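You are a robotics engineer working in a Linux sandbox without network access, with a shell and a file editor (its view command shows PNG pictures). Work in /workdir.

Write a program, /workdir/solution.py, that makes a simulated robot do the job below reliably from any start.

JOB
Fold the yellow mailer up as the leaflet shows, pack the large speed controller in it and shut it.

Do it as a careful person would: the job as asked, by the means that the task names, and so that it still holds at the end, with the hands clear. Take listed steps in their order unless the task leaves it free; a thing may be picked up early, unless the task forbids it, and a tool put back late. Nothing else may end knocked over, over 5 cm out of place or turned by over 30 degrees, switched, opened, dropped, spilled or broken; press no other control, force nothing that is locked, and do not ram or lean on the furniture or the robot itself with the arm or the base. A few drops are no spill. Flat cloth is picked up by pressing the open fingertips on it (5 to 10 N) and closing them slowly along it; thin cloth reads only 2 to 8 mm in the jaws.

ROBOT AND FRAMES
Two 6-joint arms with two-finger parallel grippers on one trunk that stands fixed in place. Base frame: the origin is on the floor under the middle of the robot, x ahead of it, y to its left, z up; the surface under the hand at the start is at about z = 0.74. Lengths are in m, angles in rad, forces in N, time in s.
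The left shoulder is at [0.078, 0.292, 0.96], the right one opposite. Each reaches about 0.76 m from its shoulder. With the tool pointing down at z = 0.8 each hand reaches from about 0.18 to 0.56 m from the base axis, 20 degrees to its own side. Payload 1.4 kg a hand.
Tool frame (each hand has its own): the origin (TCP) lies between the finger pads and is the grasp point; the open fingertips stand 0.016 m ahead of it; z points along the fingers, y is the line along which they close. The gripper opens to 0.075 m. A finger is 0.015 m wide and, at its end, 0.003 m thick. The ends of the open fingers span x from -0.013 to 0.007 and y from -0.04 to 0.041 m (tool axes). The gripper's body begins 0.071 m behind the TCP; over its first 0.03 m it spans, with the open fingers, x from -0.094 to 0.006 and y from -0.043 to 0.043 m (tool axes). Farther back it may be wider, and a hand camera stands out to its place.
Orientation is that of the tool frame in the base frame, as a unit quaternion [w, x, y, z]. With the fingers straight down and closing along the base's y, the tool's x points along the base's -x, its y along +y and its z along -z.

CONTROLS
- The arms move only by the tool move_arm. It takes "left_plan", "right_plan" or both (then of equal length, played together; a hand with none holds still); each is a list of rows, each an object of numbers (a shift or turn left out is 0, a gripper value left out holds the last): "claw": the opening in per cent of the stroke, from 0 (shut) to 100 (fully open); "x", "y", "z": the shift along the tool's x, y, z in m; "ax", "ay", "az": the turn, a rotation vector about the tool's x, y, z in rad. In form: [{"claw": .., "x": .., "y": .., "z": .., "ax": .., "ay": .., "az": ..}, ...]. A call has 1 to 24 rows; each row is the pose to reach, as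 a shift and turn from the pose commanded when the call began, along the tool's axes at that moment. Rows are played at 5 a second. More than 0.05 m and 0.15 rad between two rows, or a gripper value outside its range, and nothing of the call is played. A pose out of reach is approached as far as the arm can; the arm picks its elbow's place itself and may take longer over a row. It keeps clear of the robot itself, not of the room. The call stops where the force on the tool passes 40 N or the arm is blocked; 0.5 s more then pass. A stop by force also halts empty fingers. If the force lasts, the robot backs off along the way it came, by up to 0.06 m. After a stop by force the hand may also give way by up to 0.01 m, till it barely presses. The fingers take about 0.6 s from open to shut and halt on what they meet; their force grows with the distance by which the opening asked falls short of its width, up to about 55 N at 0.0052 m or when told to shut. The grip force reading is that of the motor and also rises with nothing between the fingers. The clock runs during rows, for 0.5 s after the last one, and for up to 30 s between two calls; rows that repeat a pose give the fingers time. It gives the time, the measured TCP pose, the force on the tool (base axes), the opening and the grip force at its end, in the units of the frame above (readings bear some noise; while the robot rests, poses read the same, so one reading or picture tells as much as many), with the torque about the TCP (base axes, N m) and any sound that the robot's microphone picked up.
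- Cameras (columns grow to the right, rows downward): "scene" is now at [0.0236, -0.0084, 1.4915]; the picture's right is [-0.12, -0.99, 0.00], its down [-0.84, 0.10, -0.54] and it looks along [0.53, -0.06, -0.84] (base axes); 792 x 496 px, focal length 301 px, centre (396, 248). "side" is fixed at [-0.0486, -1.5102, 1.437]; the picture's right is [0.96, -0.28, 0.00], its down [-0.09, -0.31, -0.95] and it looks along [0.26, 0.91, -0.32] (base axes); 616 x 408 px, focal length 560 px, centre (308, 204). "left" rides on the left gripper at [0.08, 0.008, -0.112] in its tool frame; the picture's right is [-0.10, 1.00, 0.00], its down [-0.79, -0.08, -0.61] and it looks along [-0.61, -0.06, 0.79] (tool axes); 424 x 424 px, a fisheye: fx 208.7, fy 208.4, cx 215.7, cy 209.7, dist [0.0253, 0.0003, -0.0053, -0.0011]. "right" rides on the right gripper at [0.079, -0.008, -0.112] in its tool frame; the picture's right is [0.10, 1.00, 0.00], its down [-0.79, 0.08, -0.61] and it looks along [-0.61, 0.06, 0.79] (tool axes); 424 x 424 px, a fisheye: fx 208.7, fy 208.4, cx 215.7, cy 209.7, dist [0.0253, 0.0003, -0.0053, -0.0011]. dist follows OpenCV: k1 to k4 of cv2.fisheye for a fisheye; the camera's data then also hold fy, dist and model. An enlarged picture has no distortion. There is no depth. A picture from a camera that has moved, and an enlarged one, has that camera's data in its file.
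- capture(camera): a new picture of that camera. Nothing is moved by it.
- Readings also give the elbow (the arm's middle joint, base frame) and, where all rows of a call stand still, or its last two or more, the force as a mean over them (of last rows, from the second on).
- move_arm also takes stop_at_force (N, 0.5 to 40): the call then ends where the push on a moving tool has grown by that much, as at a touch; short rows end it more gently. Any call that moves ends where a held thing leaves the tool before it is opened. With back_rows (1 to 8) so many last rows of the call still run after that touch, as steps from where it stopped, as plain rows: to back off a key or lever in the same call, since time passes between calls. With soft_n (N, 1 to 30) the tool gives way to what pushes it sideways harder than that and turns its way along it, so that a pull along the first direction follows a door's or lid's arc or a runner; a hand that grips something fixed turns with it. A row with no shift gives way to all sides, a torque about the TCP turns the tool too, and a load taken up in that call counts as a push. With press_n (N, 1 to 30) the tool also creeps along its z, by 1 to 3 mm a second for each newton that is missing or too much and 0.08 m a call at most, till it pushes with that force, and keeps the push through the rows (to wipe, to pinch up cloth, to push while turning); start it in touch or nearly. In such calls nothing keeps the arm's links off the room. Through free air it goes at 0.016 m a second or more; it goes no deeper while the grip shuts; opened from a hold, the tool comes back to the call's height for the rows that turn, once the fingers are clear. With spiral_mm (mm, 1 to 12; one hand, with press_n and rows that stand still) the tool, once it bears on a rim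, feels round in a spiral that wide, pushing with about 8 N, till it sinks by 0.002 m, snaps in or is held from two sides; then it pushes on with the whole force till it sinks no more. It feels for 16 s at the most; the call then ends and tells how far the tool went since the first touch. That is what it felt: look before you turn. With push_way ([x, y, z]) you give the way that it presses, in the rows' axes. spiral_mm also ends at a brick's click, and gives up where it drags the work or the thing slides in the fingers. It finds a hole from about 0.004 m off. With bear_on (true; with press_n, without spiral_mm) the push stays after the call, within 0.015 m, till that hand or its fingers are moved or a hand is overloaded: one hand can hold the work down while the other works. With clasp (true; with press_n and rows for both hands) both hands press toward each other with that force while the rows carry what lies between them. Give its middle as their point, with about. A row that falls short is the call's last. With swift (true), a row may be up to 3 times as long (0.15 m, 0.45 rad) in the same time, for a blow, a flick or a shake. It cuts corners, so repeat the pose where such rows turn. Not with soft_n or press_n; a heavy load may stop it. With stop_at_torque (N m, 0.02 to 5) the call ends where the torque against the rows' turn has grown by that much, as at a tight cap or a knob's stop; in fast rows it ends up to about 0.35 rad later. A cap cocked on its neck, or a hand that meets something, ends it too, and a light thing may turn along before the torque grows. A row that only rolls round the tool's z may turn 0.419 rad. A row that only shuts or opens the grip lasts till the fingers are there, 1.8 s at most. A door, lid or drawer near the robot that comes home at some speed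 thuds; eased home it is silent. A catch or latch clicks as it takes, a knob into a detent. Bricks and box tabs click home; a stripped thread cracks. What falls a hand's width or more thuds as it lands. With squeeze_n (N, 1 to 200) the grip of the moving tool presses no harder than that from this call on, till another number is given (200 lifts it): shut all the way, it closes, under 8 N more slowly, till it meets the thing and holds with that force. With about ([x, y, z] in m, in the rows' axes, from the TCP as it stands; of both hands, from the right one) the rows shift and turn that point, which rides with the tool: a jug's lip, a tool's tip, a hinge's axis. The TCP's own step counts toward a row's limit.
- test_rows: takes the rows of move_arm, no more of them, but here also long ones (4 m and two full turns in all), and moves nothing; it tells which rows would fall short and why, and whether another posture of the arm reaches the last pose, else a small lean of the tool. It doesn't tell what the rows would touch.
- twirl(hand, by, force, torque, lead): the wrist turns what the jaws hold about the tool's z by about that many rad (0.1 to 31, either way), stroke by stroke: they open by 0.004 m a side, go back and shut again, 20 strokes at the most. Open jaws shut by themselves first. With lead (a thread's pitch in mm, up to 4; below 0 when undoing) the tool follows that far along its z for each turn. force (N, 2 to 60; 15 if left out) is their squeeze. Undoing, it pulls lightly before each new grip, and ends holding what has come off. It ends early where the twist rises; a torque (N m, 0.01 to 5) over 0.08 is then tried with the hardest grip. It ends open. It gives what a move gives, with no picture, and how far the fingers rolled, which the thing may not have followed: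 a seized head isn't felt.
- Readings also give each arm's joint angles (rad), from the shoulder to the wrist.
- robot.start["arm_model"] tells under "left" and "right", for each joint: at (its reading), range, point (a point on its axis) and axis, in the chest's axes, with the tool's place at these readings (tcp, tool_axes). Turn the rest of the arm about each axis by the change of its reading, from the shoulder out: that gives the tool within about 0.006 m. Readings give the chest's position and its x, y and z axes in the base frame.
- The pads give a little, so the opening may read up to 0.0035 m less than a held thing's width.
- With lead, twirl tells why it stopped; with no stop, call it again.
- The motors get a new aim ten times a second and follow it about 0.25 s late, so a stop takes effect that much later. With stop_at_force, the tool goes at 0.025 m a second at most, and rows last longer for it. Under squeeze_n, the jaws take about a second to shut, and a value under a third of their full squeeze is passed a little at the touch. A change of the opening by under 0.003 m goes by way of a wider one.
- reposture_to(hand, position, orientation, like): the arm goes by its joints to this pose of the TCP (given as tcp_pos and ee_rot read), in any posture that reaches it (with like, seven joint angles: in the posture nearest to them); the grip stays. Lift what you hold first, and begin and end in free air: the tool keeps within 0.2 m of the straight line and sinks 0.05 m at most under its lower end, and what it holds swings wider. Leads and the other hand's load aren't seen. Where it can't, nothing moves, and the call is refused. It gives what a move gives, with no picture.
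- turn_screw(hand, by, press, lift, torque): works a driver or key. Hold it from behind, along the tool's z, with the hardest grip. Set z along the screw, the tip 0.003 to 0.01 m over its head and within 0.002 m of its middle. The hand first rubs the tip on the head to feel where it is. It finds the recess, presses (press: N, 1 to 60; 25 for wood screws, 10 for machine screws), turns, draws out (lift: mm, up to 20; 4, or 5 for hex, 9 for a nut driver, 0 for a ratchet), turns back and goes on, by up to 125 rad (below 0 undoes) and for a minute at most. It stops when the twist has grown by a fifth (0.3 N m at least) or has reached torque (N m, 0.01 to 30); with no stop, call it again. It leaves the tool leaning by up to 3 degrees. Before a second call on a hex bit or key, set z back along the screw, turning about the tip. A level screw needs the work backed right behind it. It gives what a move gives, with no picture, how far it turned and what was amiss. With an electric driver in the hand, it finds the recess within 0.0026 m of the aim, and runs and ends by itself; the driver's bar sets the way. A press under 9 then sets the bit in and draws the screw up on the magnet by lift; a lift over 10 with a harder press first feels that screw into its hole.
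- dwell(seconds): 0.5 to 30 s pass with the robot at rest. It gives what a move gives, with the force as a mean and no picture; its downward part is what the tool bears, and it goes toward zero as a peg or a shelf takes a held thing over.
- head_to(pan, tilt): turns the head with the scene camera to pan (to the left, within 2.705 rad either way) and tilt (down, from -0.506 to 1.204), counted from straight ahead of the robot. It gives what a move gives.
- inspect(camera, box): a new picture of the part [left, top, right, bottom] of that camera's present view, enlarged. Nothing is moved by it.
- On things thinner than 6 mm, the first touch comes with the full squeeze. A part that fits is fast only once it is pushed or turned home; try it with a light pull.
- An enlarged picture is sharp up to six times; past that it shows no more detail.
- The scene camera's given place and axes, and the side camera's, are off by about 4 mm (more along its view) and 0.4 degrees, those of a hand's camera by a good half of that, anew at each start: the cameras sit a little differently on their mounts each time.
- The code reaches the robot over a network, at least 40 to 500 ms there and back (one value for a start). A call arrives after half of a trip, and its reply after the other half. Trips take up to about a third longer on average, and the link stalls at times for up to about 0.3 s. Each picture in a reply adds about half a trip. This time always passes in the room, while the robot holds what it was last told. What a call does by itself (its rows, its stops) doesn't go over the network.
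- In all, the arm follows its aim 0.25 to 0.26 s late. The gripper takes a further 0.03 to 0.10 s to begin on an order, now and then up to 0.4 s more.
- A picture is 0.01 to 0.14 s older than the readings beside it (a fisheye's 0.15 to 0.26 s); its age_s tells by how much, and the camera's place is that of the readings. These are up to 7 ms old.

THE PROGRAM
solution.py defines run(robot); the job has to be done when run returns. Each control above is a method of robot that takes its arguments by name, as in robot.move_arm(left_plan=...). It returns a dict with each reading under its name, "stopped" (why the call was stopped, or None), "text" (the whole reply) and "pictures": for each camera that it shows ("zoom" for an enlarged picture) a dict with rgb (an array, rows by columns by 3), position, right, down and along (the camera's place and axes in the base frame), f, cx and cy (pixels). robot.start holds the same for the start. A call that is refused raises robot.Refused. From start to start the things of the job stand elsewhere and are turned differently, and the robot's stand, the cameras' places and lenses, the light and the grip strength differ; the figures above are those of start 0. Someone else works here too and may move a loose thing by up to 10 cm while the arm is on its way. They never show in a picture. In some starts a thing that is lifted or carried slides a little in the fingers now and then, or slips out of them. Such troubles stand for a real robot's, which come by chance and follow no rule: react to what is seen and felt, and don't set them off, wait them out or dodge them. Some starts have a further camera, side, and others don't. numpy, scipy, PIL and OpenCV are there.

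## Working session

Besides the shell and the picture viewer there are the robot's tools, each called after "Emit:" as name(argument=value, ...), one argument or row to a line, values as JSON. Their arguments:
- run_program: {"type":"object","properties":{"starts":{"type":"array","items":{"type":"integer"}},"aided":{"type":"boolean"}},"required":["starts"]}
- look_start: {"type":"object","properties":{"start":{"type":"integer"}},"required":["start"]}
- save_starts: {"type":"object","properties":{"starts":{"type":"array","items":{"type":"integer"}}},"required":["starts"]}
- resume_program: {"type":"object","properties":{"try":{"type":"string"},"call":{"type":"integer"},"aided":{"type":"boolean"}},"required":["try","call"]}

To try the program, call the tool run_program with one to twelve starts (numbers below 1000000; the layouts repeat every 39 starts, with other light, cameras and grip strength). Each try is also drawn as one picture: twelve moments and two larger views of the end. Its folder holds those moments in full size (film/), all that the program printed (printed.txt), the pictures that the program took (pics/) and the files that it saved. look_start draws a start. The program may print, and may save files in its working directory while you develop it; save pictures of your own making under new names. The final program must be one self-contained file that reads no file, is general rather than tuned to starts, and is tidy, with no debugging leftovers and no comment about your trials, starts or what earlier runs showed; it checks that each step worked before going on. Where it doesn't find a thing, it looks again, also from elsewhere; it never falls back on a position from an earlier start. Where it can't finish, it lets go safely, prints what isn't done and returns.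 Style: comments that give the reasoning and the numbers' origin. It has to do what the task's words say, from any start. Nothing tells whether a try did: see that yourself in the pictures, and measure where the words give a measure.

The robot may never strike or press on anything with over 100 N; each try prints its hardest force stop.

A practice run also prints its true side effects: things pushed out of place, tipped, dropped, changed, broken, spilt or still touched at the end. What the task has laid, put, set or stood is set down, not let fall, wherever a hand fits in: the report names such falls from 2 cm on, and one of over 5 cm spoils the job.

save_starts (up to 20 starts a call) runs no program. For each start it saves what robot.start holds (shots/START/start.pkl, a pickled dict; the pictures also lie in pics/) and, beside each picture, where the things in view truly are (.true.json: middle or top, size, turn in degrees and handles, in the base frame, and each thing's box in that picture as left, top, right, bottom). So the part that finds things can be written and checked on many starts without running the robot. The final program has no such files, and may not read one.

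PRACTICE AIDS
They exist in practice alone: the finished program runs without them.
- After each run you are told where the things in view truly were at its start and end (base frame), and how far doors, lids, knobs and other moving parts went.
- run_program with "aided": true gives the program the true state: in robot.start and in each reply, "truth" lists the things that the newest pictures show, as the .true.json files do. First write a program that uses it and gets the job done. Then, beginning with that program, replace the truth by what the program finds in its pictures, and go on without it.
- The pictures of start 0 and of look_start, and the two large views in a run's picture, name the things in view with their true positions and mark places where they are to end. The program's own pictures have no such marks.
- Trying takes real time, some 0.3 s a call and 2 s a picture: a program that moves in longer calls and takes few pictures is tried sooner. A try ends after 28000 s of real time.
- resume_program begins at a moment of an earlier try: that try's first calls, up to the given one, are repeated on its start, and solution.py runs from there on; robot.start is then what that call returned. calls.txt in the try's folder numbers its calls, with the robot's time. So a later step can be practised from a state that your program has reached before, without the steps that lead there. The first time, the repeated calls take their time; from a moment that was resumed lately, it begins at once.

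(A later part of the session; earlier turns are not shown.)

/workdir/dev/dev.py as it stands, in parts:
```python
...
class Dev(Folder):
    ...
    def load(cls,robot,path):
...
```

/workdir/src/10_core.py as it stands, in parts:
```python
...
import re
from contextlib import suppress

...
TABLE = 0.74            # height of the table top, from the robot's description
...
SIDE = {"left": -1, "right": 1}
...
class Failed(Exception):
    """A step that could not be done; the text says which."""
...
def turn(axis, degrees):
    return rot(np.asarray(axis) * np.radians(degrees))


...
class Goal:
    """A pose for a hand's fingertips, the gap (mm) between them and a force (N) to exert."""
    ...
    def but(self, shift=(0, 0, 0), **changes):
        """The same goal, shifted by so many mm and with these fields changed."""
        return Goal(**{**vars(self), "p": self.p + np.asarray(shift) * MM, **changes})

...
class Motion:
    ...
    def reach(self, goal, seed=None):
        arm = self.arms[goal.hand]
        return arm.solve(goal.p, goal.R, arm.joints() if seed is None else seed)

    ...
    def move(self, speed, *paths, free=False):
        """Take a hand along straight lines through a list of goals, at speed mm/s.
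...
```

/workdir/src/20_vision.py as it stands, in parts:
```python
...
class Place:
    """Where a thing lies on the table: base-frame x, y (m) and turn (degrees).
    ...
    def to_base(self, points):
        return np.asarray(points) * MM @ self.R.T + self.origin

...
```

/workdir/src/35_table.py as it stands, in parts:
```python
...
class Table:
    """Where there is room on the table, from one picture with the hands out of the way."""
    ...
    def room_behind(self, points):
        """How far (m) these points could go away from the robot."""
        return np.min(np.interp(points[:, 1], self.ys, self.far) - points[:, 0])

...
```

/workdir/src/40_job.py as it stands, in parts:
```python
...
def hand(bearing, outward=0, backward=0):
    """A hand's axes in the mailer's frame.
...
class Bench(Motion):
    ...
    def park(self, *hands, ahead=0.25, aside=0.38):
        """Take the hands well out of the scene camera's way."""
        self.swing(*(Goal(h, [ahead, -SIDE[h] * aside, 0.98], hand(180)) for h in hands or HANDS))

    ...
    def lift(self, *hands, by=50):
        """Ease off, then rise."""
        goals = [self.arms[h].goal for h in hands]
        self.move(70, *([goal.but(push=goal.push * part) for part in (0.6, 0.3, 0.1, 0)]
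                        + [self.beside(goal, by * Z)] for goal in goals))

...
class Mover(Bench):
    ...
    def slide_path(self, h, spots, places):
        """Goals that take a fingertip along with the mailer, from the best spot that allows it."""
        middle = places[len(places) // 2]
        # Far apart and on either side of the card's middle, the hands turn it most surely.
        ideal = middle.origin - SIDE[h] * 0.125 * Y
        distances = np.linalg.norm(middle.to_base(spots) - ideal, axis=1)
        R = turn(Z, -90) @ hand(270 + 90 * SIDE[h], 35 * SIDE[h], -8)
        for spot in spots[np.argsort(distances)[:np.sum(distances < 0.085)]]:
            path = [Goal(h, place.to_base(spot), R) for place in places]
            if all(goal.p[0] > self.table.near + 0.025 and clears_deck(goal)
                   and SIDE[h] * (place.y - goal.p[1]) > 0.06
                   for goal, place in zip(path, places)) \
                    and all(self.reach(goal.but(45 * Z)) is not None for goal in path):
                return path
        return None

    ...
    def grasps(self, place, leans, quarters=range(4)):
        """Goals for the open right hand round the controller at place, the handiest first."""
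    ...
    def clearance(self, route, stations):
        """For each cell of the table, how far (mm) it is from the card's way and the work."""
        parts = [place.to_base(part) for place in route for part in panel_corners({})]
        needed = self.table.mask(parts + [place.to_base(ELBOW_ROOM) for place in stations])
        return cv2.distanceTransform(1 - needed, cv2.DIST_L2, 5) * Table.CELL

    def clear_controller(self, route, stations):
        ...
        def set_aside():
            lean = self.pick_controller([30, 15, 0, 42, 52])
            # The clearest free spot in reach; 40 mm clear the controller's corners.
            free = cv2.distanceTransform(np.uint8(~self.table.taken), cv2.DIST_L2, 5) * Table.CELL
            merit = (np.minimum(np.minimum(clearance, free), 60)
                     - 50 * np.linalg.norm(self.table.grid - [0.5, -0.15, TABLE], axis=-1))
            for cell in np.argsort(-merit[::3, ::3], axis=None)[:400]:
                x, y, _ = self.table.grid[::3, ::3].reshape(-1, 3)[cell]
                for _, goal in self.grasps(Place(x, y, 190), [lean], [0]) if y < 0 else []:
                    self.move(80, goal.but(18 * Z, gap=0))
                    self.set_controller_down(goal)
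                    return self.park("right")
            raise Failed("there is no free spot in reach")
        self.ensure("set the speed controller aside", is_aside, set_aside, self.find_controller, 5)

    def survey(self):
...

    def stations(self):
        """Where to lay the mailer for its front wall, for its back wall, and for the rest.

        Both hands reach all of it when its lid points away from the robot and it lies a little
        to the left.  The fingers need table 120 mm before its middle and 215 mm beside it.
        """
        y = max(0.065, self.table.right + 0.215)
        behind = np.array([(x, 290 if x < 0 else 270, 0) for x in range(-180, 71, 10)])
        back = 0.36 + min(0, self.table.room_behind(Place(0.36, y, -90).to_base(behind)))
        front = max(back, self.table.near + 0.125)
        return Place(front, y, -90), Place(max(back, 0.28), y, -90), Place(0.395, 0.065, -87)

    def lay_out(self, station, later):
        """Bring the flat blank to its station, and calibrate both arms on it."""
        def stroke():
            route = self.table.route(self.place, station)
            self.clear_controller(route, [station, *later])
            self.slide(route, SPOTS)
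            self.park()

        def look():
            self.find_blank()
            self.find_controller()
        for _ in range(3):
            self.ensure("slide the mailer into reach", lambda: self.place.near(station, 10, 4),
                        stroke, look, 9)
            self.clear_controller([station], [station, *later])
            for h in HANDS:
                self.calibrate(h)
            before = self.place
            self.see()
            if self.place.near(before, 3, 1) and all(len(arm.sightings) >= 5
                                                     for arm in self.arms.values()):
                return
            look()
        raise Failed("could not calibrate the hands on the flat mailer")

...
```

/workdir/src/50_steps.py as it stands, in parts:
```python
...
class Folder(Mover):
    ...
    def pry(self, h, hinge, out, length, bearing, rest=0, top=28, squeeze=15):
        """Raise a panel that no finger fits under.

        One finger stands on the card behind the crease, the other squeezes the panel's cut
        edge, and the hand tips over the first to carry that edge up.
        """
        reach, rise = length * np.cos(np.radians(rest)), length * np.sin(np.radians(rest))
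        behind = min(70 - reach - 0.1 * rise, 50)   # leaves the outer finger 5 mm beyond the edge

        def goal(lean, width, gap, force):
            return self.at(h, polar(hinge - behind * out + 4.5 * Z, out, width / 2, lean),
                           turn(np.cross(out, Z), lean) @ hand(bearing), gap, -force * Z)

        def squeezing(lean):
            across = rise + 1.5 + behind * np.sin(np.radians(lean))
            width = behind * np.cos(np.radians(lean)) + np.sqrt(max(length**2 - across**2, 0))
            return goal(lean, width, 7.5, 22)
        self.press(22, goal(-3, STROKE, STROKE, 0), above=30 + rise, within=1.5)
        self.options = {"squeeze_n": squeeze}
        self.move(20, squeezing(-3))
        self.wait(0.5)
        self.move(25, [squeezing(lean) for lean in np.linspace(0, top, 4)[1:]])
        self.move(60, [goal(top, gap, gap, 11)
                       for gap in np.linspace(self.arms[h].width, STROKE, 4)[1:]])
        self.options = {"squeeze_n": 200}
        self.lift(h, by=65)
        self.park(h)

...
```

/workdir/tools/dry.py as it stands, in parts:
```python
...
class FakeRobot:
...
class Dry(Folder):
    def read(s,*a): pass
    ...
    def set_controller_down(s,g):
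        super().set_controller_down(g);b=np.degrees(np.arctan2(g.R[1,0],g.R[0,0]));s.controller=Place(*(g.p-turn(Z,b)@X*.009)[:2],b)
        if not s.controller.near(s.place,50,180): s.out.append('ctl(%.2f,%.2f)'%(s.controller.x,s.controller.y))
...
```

```bash
cd /workdir && python3 - <<'PYEOF'
s=open('src/40_job.py').read()
s=s.replace('''        R = turn(Z, -90) @ hand(270 + 90 * SIDE[h], 35 * SIDE[h], -8)
        for spot in spots[np.argsort(distances)[:np.sum(distances < 0.085)]]:
''','''        for spot, lean in product(spots[np.argsort(distances)[:np.sum(distances < 0.085)]],
                                  (35, 48)):
            R = turn(Z, -90) @ hand(270 + 90 * SIDE[h], lean * SIDE[h], -8)
''').replace("[30, 15, 0, 42, 52]","[30, 15, 0, -30, 42, 52]")
a=s.index("    def stations(");b=s.index("    def lay_out(")
s=s[:a]+'''    def stations(self):
        """Where to lay the mailer for its front wall, for its back wall, and for the rest.

        Both hands reach all of it when its lid points away from the robot and it lies a little
        to the left; the fingers need 215 mm of bare table beside its middle.
        """
        y = max(0.065, self.table.right + 0.215)
        behind = np.array([(x, 290 if x < 0 else 270, 0) for x in range(-180, 71, 10)])
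        farthest = 0.36 + self.table.room_behind(Place(0.36, y, -90).to_base(behind))
        # The finger that pries the front wall must be well on the table or well off its edge.
        front = max(min(0.35, farthest), self.table.near + 0.125)
        if front > 0.38:
            front = self.table.near + 0.072
        return (Place(front, y, -90), Place(np.clip(farthest, 0.28, front), y, -90),
                Place(0.395, 0.065, -87))

'''+s[b:]
open('src/40_job.py','w').write(s)
PYEOF
sed -i 's/^from contextlib import suppress$/from contextlib import suppress\nfrom itertools import product/' src/10_core.py; time python3 tools/dry.py
```

```text
0 0.33,0.07 0.33,0.07 ctl(0.57,-0.19) s cal7 s; 1 0.33,0.07 0.33,0.07 ctl(0.57,-0.19) s cal7 s; 2 0.33,0.07 0.33,0.07 ctl(0.57,-0.19) s cal7 s; 3 0.33,0.07 0.33,0.07 ctl(0.57,-0.19) s s cal7 s; 4 0.33,0.07 0.33,0.07 ctl(0.57,-0.19) s cal7 s; 5 0.33,0.07 0.33,0.07 ctl(0.57,-0.19) s cal7 s; 6 0.32,0.07 0.32,0.07 FAIL there is no free spot in reach ['clear_controller1189', 'ensure1049', 'ensure1046']; 7 0.33,0.07 0.33,0.07 ctl(0.58,-0.16) s s cal7 s; 8 0.32,0.07 0.32,0.07 ctl(0.57,-0.19) s s s cal7 s; 9 0.38,0.07 0.38,0.07 ctl(0.57,-0.19) s cal7 s; 10 0.32,0.07 0.32,0.07 FAIL there is no free spot in reach ['clear_controller1189', 'ensure1049', 'ensure1046']; 11 0.32,0.07 0.32,0.07 ctl(0.62,-0.17) s cal7 s; 12 0.33,0.07 0.33,0.07 ctl(0.58,-0.16) FAIL the hands do not reach the mailer ['ensure1049', 'ensure1046', 'stroke1224']; 13 0.32,0.07 0.32,0.07 ctl(0.57,-0.19) s cal7 s; 14 0.38,0.07 0.38,0.07 ctl(0.57,-0.19) s s cal7 s; 15 0.33,0.07 0.33,0.07 ctl(0.57,-0.19) s cal7 s; 16 0.38,0.07 0.38,0.07 s cal7 s; 17 0.32,0.07 0.32,0.07 FAIL there is no free spot in reach ['clear_controller1189', 'ensure1049', 'ensure1046']; 18 0.33,0.08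 0.33,0.08 ctl(0.58,-0.14) s cal7 s; 19 0.33,0.07 0.33,0.07 ctl(0.57,-0.19) s cal7 s; 20 0.34,0.07 0.34,0.07 ctl(0.58,-0.16) s cal7 s; 21 0.37,0.07 0.37,0.07 ctl(0.57,-0.19) s cal7 s; 22 0.37,0.07 0.37,0.07 ctl(0.57,-0.19) s cal7 s; 23 0.33,0.08 0.33,0.08 ctl(0.58,-0.16) FAIL the hands do not reach the mailer ['ensure1049', 'ensure1046', 'stroke1224']; 24 0.32,0.07 0.32,0.07 ctl(0.57,-0.19) s cal7 s; 25 0.37,0.07 0.37,0.07 ctl(0.57,-0.19) s cal7 s; 26 0.32,0.07 0.32,0.07 ctl(0.57,-0.19) s cal7 s; 27 0.37,0.09 0.37,0.09 ctl(0.58,-0.14) s cal6 FAIL the right hand cannot reach [0.348, -0.066, 0.827] ['pry1308', 'lift1012', 'move269']; 28 0.33,0.07 0.33,0.07 ctl(0.57,-0.19) s cal7 s; 29 0.35,0.07 0.35,0.07 ctl(0.57,-0.19) s s cal7 s; 30 0.33,0.07 0.33,0.07 ctl(0.57,-0.19) s cal7 s; 31 0.38,0.07 0.38,0.07 ctl(0.57,-0.19) s cal7 s; 32 0.33,0.07 0.33,0.07 ctl(0.57,-0.19) s cal7 s; 33 0.33,0.07 0.33,0.07 ctl(0.57,-0.20) s cal7 s; 34 0.36,0.07 0.36,0.07 ctl(0.56,-0.24) s cal7 s; 35 0.33,0.07 0.33,0.07 ctl(0.57,-0.19) s cal7 s; 36 0.32,0.07 0.32,0.07 ctl(0.57,-0.19) s cal7 s; 37 0.33,0.08 0.33,0.08 ctl(0.58,-0.16) s s cal7 s; 38 0.32,0.07 0.32,0.07 ctl(0.57,-0.19) s cal7 s; 
hands:poke_ear1445 33 [(6, 0), (6, 1), (6, 2)]
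lim:park994 9 [(0, 10), (0, 23), (1, 1)]
lim:pry1308 6 [(2, 9), (2, 14), (3, 16)]
lim:slide1104 2 [(4, 18), (4, 20)]
lim:slide1106 2 [(4, 18), (4, 20)]
table:pick_controller1144 1 [(5, 27)]
table:set_controller_down1154 1 [(5, 27)]
table:set_controller_down1158 1 [(5, 27)]
real	1m33.093s
user	3m2.671s
sys	0m0.575s
```

```bash
cd /workdir && python3 - <<'PYEOF'
s=open('src/40_job.py').read()
a=s.index("            # The clearest free spot in reach");b=s.index("            raise Failed(\"there is no free spot")
s=s[:a]+'''            # The clearest free spot in reach; 40 mm clear the controller's corners.
            free = cv2.distanceTransform(np.uint8(~self.table.taken), cv2.DIST_L2, 5) * Table.CELL
            room, spots = np.minimum(clearance, free)[::3, ::3], self.table.grid[::3, ::3]
            far = np.linalg.norm((spots - self.arms["right"].points[0])[..., :2], axis=-1)
            handy = (far > 0.25) & (far < 0.46 + 0.2 * np.sin(np.radians(lean)))
            merit = np.minimum(room, 55) - 50 * np.linalg.norm(spots - [0.5, -0.1, TABLE], axis=-1)
            handy &= (free > 45) & (self.clearance([self.place], []) > 45)
            for x, y, _ in spots[handy][np.argsort(-merit[handy])[:100]]:
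                for _, goal in self.grasps(Place(x, y, 190), [lean], [0]):
                    self.move(80, goal.but(18 * Z, gap=0))
                    self.set_controller_down(goal)
                    return self.park("right")
'''.replace("(free > 45) & (self.clearance([self.place], []) > 45)","np.minimum(free, self.clearance([self.place], []))[::3, ::3] > 45")+s[b:]
open('src/40_job.py','w').write(s)
s=open('src/50_steps.py').read()
s=s.replace("        self.lift(h, by=65)\n        self.park(h)","        self.lift(h, by=30 + 1.3 * rise)\n        self.park(h)")
open('src/50_steps.py','w').write(s)
PYEOF
cat > /tmp/a.py <<'EOF'
import pickle,numpy as np
E=pickle.load(open('/tmp/env.pkl','rb'))[0]
D={}
for n,h,P in E:
    if h=='right': D.setdefault(n,[]).append(P)
for n,v in D.items():
    P=np.vstack(v);o=[]
    for zt in(16,42,75):
        Q=P[(P[:,2]<zt)&(P[:,1]<-190)]
        if len(Q): o.append('z<%d x%d..%d y%d'%(zt,Q[:,0].min(),Q[:,0].max(),Q[:,1].min()))
    if o: print(n,*o,sep=' | ')
EOF
python3 /tmp/a.py
cat > /tmp/b.py <<'EOF'
import sys;sys.argv=['x'];exec(open('tools/dry.py').read().split("if __name__")[0])
st=pickle.load(open('/workdir/shots/12/start.pkl','rb'));j=Dry(FakeRobot(st))
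for h,p in(('right',(.32,.19,.79)),('left',(.43,.45,.79)),('left',(.35,.42,.79))):
  for b in (90,60):
    print(h,[None if q is None else q.round(2).tolist() for l in(20,35,48) for q in [j.reach(Goal(h,p,turn(Z,-90)@hand(270+b*SIDE[h],l*SIDE[h],-8)))]])
EOF
python3 /tmp/b.py
```

```text
pick_controller | z<16 x24..174 y-310 | z<42 x3..179 y-321 | z<75 x-106..188 y-339
set_aside | z<42 x33..220 y-339 | z<75 x14..226 y-348
set_controller_down | z<16 x205..218 y-336 | z<42 x184..222 y-351 | z<75 x61..231 y-370
slide | z<75 x-88..88 y-322
pry | z<16 x-26..-6 y-204 | z<42 x-26..17 y-214 | z<75 x-31..63 y-242
ready | z<75 x-57..62 y-322
fold | z<42 x-49..44 y-326 | z<75 x-60..56 y-346
poke_ear | z<42 x-94..97 y-310 | z<75 x-136..105 y-325
step | z<42 x7..159 y-280 | z<75 x-44..164 y-293
square_walls | z<75 x-79..188 y-240
raise_side | z<16 x-21..-7 y-221 | z<42 x-71..5 y-276 | z<75 x-148..50 y-305
right [[1.11, 1.04, 0.94, 0.75, 1.54, -0.46], [1.06, 0.82, 1.44, 0.24, 1.41, -0.46], [1.02, 0.74, 1.73, -0.18, 1.28, -0.43]]
right [[1.07, 1.07, 0.88, 0.79, 1.52, 0.03], [1.02, 0.85, 1.4, 0.26, 1.38, 0.03], [0.97, 0.77, 1.68, -0.15, 1.25, 0.06]]
left [None, None, None]
left [[-0.45, 0.66, 1.61, 0.88, 1.19, -1.5], [-0.55, 0.82, 1.39, 1.14, 0.98, -1.66], [-0.62, 1.02, 1.13, 1.45, 0.82, -1.85]]
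left [None, None, None]
left [[-0.47, 0.4, 2.05, 0.71, 1.19, -1.53], [-0.59, 0.56, 1.88, 0.96, 0.99, -1.72], [-0.68, 0.74, 1.68, 1.22, 0.85, -1.92]]
```

```bash
cd /workdir && wc -l src/*.py dev/dev.py && cat src/10_core.py
```

```text
  395 src/10_core.py
  211 src/20_vision.py
  181 src/30_mailer.py
   82 src/35_table.py
  383 src/40_job.py
  488 src/50_steps.py
   11 src/60_run.py
  129 dev/dev.py
 1880 total
"""Fold the yellow roll-end mailer, pack the speed controller in it and shut it."""
import re
from contextlib import suppress
from itertools import product

import cv2
import numpy as np
from scipy.ndimage import gaussian_filter1d
from scipy.optimize import least_squares
from scipy.spatial.transform import Rotation

MM = 1e-3
TABLE = 0.74            # height of the table top, from the robot's description
HANDS = ("left", "right")
OTHER = {"left": "right", "right": "left"}
SIDE = {"left": -1, "right": 1}
STROKE = 75.0           # mm between the fully open fingers
X, Y, Z = np.eye(3)


class Failed(Exception):
    """A step that could not be done; the text says which."""


# ---------------------------------------------------------------- geometry

def unit(v):
    v = np.asarray(v, float)
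    return v / (np.linalg.norm(v, axis=-1, keepdims=True) + 1e-12)


def skew(a):
    return np.array([[0, -a[2], a[1]], [a[2], 0, -a[0]], [-a[1], a[0], 0]])


def rot(vector):
    """Rotation matrix of a rotation vector."""
    return cv2.Rodrigues(np.asarray(vector, float))[0]


def rotvec(matrix):
    return Rotation.from_matrix(matrix).as_rotvec()


def turn(axis, degrees):
    return rot(np.asarray(axis) * np.radians(degrees))


def from_quaternion(q):
    return Rotation.from_quat([q[1], q[2], q[3], q[0]]).as_matrix()


def wrap(degrees):
    return (degrees + 180) % 360 - 180


# ---------------------------------------------------------------- one arm

JOINTS = [0, 1, 3, 4, 5, 6]             # the third of the seven readings is a dummy
TIP = np.array([0, 0, 16 * MM])         # the fingertips' end in the tool frame
# Joint servo stiffness (N m/rad): the wrist is much softer than the rest.
STIFFNESS = np.array([80., 80, 80, 10, 10, 10])
# How far (rad) a joint trails its command through friction, going up and going down, and
# how much more per N m that it bears.  Typical readings; each arm refines them from its own.
TRAIL = np.array([[6.5, 6, 2, 17, 19, 13], [6.5, 10, 9, 16, 18, 14]]) * MM
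TRAIL_PER_LOAD = np.array([0, 2.3, 2.3, 0, 0, 0]) * MM
WRIST_LAG = np.array([0, 0, 0, 0.4, 0.4, 0.4])  # rows by which a joint lags behind the others
# Typical difference between a joint and its motor's reading: sag per N m of weight,
# wind-up per rad of trail, and play (rad).  Calibration adds what differs from these.
SAG = np.array([0, 1, 1, 15, 15, 15]) * MM
WIND_UP = -np.array([0.1, 0.08, 0.05, 0.15, 0.15, 0.15])
PLAY = -np.array([2.3, 0, 0, 1, 1.5, 2.5]) * MM
PLAY_TRAIL = np.array([2.5, 2.5, 2.5, 5, 5, 5]) * MM
MIN_ELBOW = 0.55        # the elbow is straight at 0.24 rad, and the arm erratic near there


def winding(trail):
    """The trail that counts for wind-up: in the wrist, only a fifth of what exceeds friction."""
    return trail - np.repeat([0, 0.8], 3) * (trail - np.clip(trail, -0.03, 0.03))


class Arm:
    """Kinematics of one arm and a learnt correction from its readings to its true pose.

    Poses are those of the fingertips' end.  "Joints" without more said are free of
    wind-up and play: what the motors would read if they pushed neither way.
    """

    def __init__(self, start, name):
        self.name = name
        model = start["arm_model"][name]
        axes, origin = np.array(start["chest axes"]).T, np.array(start["chest position"])
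        self.q0 = np.array(model["at"])[JOINTS]
        self.limits = np.array(model["range"])[JOINTS] + [0.07, -0.07]  # room for the lead
        self.limits[2, 0] = MIN_ELBOW
        self.points = np.array(model["point"])[JOINTS] @ axes.T + origin
        self.axes = unit(np.array(model["axis"])[JOINTS] @ axes.T)
        self.R0 = rot(rotvec(axes @ np.array(model["tool_axes"]).T))
        self.p0 = axes @ np.array(model["tcp"]) + origin + self.R0 @ TIP
        camera = Picture(start["pictures"][name])
        self.mount = self.R0.T @ (camera.p - self.p0), self.R0.T @ camera.R
        self.reading = self.q0.copy()
        self.command = self.q0.copy()
        self.stopped = False        # since a stop, the command is known only roughly
        self.trail = TRAIL.copy()
        self.gap = STROKE
        self.width = start[name + "_width"] / MM
        self.force = np.zeros(3)
        self.sightings = []
        self.errors = np.zeros(self.error_terms(self.q0, np.zeros(6))[2].shape[1])
        self.goal = Goal(name, *self.pose(), self.gap)

    def chain(self, q):
        """Nominal tip pose, Jacobian and joint places at the joint angles q."""
        R, t = np.eye(3), np.zeros(3)
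        axes, points = np.empty((6, 3)), np.empty((6, 3))
        for i in range(6):
            axes[i], points[i] = R @ self.axes[i], R @ self.points[i] + t
            R = R @ rot(self.axes[i] * (q[i] - self.q0[i]))
            t = points[i] - R @ self.points[i]
        p = R @ self.p0 + t
        return p, R @ self.R0, np.vstack([np.cross(axes, p - points).T, axes.T]), points

    @staticmethod
    def weight(p, R, J, at):
        """The torque (N m) of the arm's weight on each joint, from what chain gives."""
        masses = ((1.5, (at[1] + at[2]) / 2), (1.0, (at[2] + at[3]) / 2), (0.45, at[4]),
                  (0.4, at[5]), (0.7, p + R @ [-0.044, 0, -0.105]))     # kg, rough guesses
        weight = np.zeros(6)
        for link, (mass, place) in enumerate(masses, start=2):
            moments = np.cross(place - at[:link], -9.81 * mass * Z)
            weight[:link] += np.sum(moments * J[3:, :link].T, axis=1)
        return weight

    def lead(self, q, way, push):
        """How far the command must lie from q to overcome friction this way and to push."""
        p, R, J, at = self.chain(q)
        load = J[:3].T @ push / STIFFNESS
        # The robot counts as blocked when some 0.14 m or 0.45 rad off its command.
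        load /= max(1, np.linalg.norm(J[:3] @ load) / 0.105, np.linalg.norm(J[3:] @ load) / 0.33)
        borne = np.abs(load * STIFFNESS - self.weight(p, R, J, at))
        return load + way * (np.where(way > 0, *self.trail) + TRAIL_PER_LOAD * borne)

    def error_terms(self, q, trail):
        """The expected pose at readings q, and how each unknown error would shift it.

        Columns are scaled to the size that each error may have: the camera's mount (six
        columns, which move the camera alone), the joints' zeros, the arm's foot, the two
        long links, and the joints' sag, wind-up and play.
        """
        p, R, J, at = self.chain(q)
        weight = self.weight(p, R, J, at)
        play, trail = np.tanh(trail / PLAY_TRAIL), winding(trail)
        shift = J @ (SAG * weight + WIND_UP * trail + PLAY * play)
        nil = np.zeros((3, 3))
        terms = np.hstack([
            np.block([[R * 2.2 * MM, skew(R @ self.mount[0]) @ R * 0.004], [nil, R * 0.004]]),
            J * [0.015, 0.015, 0.015, 0.04, 0.04, 0.04],
            np.block([[np.eye(3) * 0.01, -skew(p - at[0]) * 0.01], [nil, np.eye(3) * 0.01]]),
            np.vstack([np.diff(at[1:4], axis=0).T * 0.005, nil[:, :2]]),
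            J * weight * SAG * 0.5, J * trail * 0.05, J * play * PLAY * 0.5])
        return p + shift[:3], rot(shift[3:]) @ R, terms, J

    def true_pose(self, q, trail=np.zeros(6)):
        p, R, terms, J = self.error_terms(q, trail)
        shift = terms[:, 6:] @ self.errors[6:]
        return p + shift[:3], rot(shift[3:]) @ R, J

    def pose(self):
        """Where the fingertips are now."""
        return self.true_pose(self.reading, self.command - self.reading)[:2]

    def camera_pose(self):
        p, R, terms, _ = self.error_terms(self.reading, self.command - self.reading)
        shift = terms @ self.errors
        R = rot(shift[3:]) @ R
        return p + shift[:3] + R @ self.mount[0], R @ self.mount[1]

    def slack(self, trail):
        """By how much the joints differ from their readings at this trail."""
        return ((WIND_UP + 0.05 * self.errors[-12:-6]) * winding(trail)
                + PLAY * (1 + 0.5 * self.errors[-6:]) * np.tanh(trail / PLAY_TRAIL))

    def joints(self):
        return self.reading + self.slack(self.command - self.reading)

    def learn(self, camera_p, camera_R):
        """Refine the errors with one measured pose of the hand's camera (ridge regression)."""
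        p, R, terms, _ = self.error_terms(self.reading, self.command - self.reading)
        seen_R = camera_R @ self.mount[1].T
        miss = np.r_[camera_p - seen_R @ self.mount[0] - p, rotvec(seen_R @ R.T)]
        scale = 1 / np.repeat([0.6 * MM, 0.003], 3)     # scatter that the model leaves
        self.sightings.append((terms * scale[:, None], miss * scale))
        A, b = (np.concatenate(part) for part in zip(*self.sightings))
        self.errors = np.linalg.solve(A.T @ A + np.eye(A.shape[1]), A.T @ b)

    def solve(self, p, R, seed):
        """Joints that truly put the tips at (p, R), or None where there are none."""
        q = np.array(seed)
        for _ in range(30):
            now_p, now_R, J = self.true_pose(q)
            miss = np.r_[p - now_p, rotvec(R @ now_R.T)]
            step = np.linalg.solve(J.T @ J + 1e-6 * np.eye(6), J.T @ miss)
            q += step * min(1, 0.4 / (np.abs(step).max() + 1e-12))
            if np.abs(miss).max() < 5e-4:
                inside = np.all(q > self.limits[:, 0]) and np.all(q < self.limits[:, 1])
                return q if inside else None
            q[2] = max(q[2], 0.35)
        return None


class Goal:
    """A pose for a hand's fingertips, the gap (mm) between them and a force (N) to exert."""

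    def __init__(self, hand, p, R, gap=0, push=(0, 0, 0)):
        self.hand, self.R, self.gap = hand, R, gap
        self.p, self.push = np.array(p, float), np.array(push, float)

    def but(self, shift=(0, 0, 0), **changes):
        """The same goal, shifted by so many mm and with these fields changed."""
        return Goal(**{**vars(self), "p": self.p + np.asarray(shift) * MM, **changes})

    def toward(self, other, part):
        return other.but(p=self.p + part * (other.p - self.p),
                         R=rot(part * rotvec(other.R @ self.R.T)) @ self.R,
                         push=self.push + part * (other.push - self.push))


# ---------------------------------------------------------------- both arms in motion

class Motion:
    """Plays paths of the fingertips, leading each joint by its friction."""

    def __init__(self, robot):
        self.robot = robot
        self.arms = {name: Arm(robot.start, name) for name in HANDS}
        self.options = {}           # for the next call of move_arm
        self.heard = []
        self.carrying = False

    def reach(self, goal, seed=None):
        arm = self.arms[goal.hand]
        return arm.solve(goal.p, goal.R, arm.joints() if seed is None else seed)

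    def must_reach(self, goal, seed=None):
        joints = self.reach(goal, seed)
        if joints is None:
            raise Failed(f"the {goal.hand} hand cannot reach {goal.p.round(3).tolist()}")
        return joints

    def move(self, speed, *paths, free=False):
        """Take a hand along straight lines through a list of goals, at speed mm/s.

        The paths of two hands have equally many goals and keep step.
        """
        paths = [[path] if isinstance(path, Goal) else path for path in paths]
        arms = [self.arms[path[0].hand] for path in paths]
        tracks = [[(arm.joints(), arm.goal)] for arm in arms]
        for goals in zip(*paths):
            legs = [(track[-1][1], goal) for track, goal in zip(tracks, goals)]
            # A turn counts as the way of a point 100 mm from the tips; rows last 0.2 s.
            rows = max(max(np.linalg.norm(b.p - a.p) / (0.2 * speed * MM),
                           np.linalg.norm(rotvec(b.R @ a.R.T)) / min(0.002 * speed, 0.12))
                       for a, b in legs)
            rows = max(1, int(np.ceil(rows - 0.1)))
            for track, (a, b) in zip(tracks, legs):
                for row in range(1, rows + 1):
                    between = a.toward(b, row / rows)
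                    track.append((self.must_reach(between, track[-1][0]), between))
        self.follow({arm.name: track[1:] for arm, track in zip(arms, tracks)}, free)

    def swing(self, *goals):
        """Take hands through free air to their goals, joint by joint."""
        ways = [(goal, self.arms[goal.hand].joints(), self.must_reach(goal)) for goal in goals]
        rows = 3 + int(max(np.linalg.norm(end - now) for _, now, end in ways) / 0.16)
        parts = (1 - np.cos(np.pi * np.arange(1, rows + 1) / rows)) / 2
        self.follow({goal.hand: [(now + part * (end - now), goal) for part in parts]
                     for goal, now, end in ways}, free=True)
        for goal in goals:
            if self.arms[goal.hand].stopped:
                self.restate_command(goal.hand)

    def grip(self, h, gap, **options):
        """Work the fingers alone."""
        arm = self.arms[h]
        arm.goal = arm.goal.but(gap=gap)
        self.play({h: [(arm.command, gap)]}, **options)

    def wait(self, seconds):
        self.read(self.robot.dwell(seconds=seconds))

    def restate_command(self, h):
        """Rows count from the last command, which a stop resets: give it again outright."""
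        arm = self.arms[h]
        p, R = arm.chain(arm.command)[:2]
        try:
            self.read(self.robot.reposture_to(
                hand=h, position=(p - R @ TIP).tolist(),
                orientation=np.roll(Rotation.from_matrix(R).as_quat(), 1).tolist()))
            arm.stopped = False
        except self.robot.Refused:
            pass            # nothing has moved; the next swing tries again

    def settle(self, *hands, within=1.2):
        """Repeat the last goals till the tips are within so many mm of them."""
        for _ in range(3):
            arms = [self.arms[h] for h in hands]
            off = [a.goal for a in arms if np.linalg.norm(a.pose()[0] - a.goal.p) > within * MM]
            if off:
                self.move(60, *off, free=True)

    def follow(self, tracks, free):
        """Turn joint tracks into commands that allow for friction and force, and play them.

        Where a track ends in free air, what it misses by corrects the arm's idea of friction.
        """
        plans, last_ways = {}, {}
        for h, track in tracks.items():
            arm = self.arms[h]
            # A first row takes up the slack; the last step is eased out and then held.
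            track = [(arm.joints(), arm.goal.but(gap=track[0][1].gap))] + track
            track.insert(-1, (0.25 * track[-2][0] + 0.75 * track[-1][0], track[-1][1]))
            rates = np.gradient([q for q, _ in track], axis=0)
            ways = np.clip(rates / 0.0005, -1, 1)
            rates[[0, -1]] = 0
            plans[h] = []
            for (q, goal), way, rate in zip(track, ways, rates):
                lead = arm.lead(q, way, goal.push)
                plans[h].append((q + lead - arm.slack(lead) + WRIST_LAG * rate, goal.gap))
            plans[h].append(plans[h][-1])
            arm.goal, last_ways[h] = track[-1][1], ways[-1]
        count = len(next(iter(plans.values())))
        for part in np.array_split(np.arange(count), -(-count // 24)):
            self.play({h: [plan[i] for i in part] for h, plan in plans.items()})
        for h, way in last_ways.items() if free else ():
            short = np.clip((tracks[h][-1][0] - self.arms[h].joints()) * way, -0.008, 0.008)
            self.arms[h].trail += 0.4 * short * [way == 1, way == -1]

    def play(self, plans, **options):
        """One call of move_arm with rows given as (commanded joints, gap)."""
        calls = {}
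        for h, plan in plans.items():
            arm = self.arms[h]
            p0, R0 = arm.chain(arm.command)[:2]
            calls[h + "_plan"] = rows = []
            for q, gap in plan:
                p, R = arm.chain(q)[:2]
                step = np.r_[R0.T @ (p - R @ TIP - p0) + TIP, rotvec(R0.T @ R)]
                rows.append(dict(zip(("x", "y", "z", "ax", "ay", "az"), map(float, step))))
                if gap != arm.gap:
                    rows[-1]["claw"], arm.gap = float(100 * gap / STROKE), gap
                # Swift rows may turn by over 0.15 rad, which a change of lead can need.
                if np.linalg.norm(rotvec(arm.chain(arm.command)[1].T @ R)) > 0.145 or \
                        np.linalg.norm(arm.chain(arm.command)[0] - p) > 0.045:
                    options["swift"] = True
                arm.command = q
        reply = self.robot.move_arm(**calls, **options, **self.options)
        self.options = {}
        self.read(reply)
        self.heard += re.findall(r"heard: (\w+)", reply["text"])
        if reply["stopped"] or "out of reach" in reply["text"]:
            # A stop resets the commands of both arms, also of one that only holds.
            row = re.search(r"row (\d+)", str(reply["stopped"]))
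            rest = {h: plan[int(row.group(1)) - 1 if row else -1:] or plan[-1:]
                    for h, plan in plans.items()}
            count = len(next(iter(rest.values())))
            for h, arm in self.arms.items():
                rest.setdefault(h, [(arm.command, arm.gap)] * count)
                arm.command, arm.stopped = arm.reading.copy(), True
            if "held thing left" in str(reply["stopped"]) and not self.carrying:
                # Card that gives way between the fingers reads as a lost thing: go on.
                return self.resume(rest)
            for arm in self.arms.values():
                arm.goal = Goal(arm.name, *arm.pose(), arm.gap)
            raise Failed(reply["stopped"] or "a hand fell short")

    def resume(self, plans):
        """After a stop, build the lead up again over a few rows, and play what was left."""
        ramps = {}
        for h, plan in plans.items():
            arm, (q, gap) = self.arms[h], plan[0]
            ramps[h] = [(arm.command + part * (q - arm.command), gap) for part in (0.2, 0.6, 1)]
            arm.gap = None
        self.play(ramps)
        self.play(plans)

    def read(self, reply):
        for h, arm in self.arms.items():
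            # The TCP's place is given ten times finer than the joint angles: use both.
            q = np.array(reply[h + "_joint angles"])[JOINTS]
            p, R, J, _ = arm.chain(q)
            miss = np.array(reply[h + "_tcp_pos"]) + R @ TIP - p
            arm.reading = q + J[:3].T @ np.linalg.solve(J[:3] @ J[:3].T + 0.01 * np.eye(3), miss)
            arm.width = reply[h + "_width"] / MM
            arm.force = np.array(reply[h + "_contact_force"])
```

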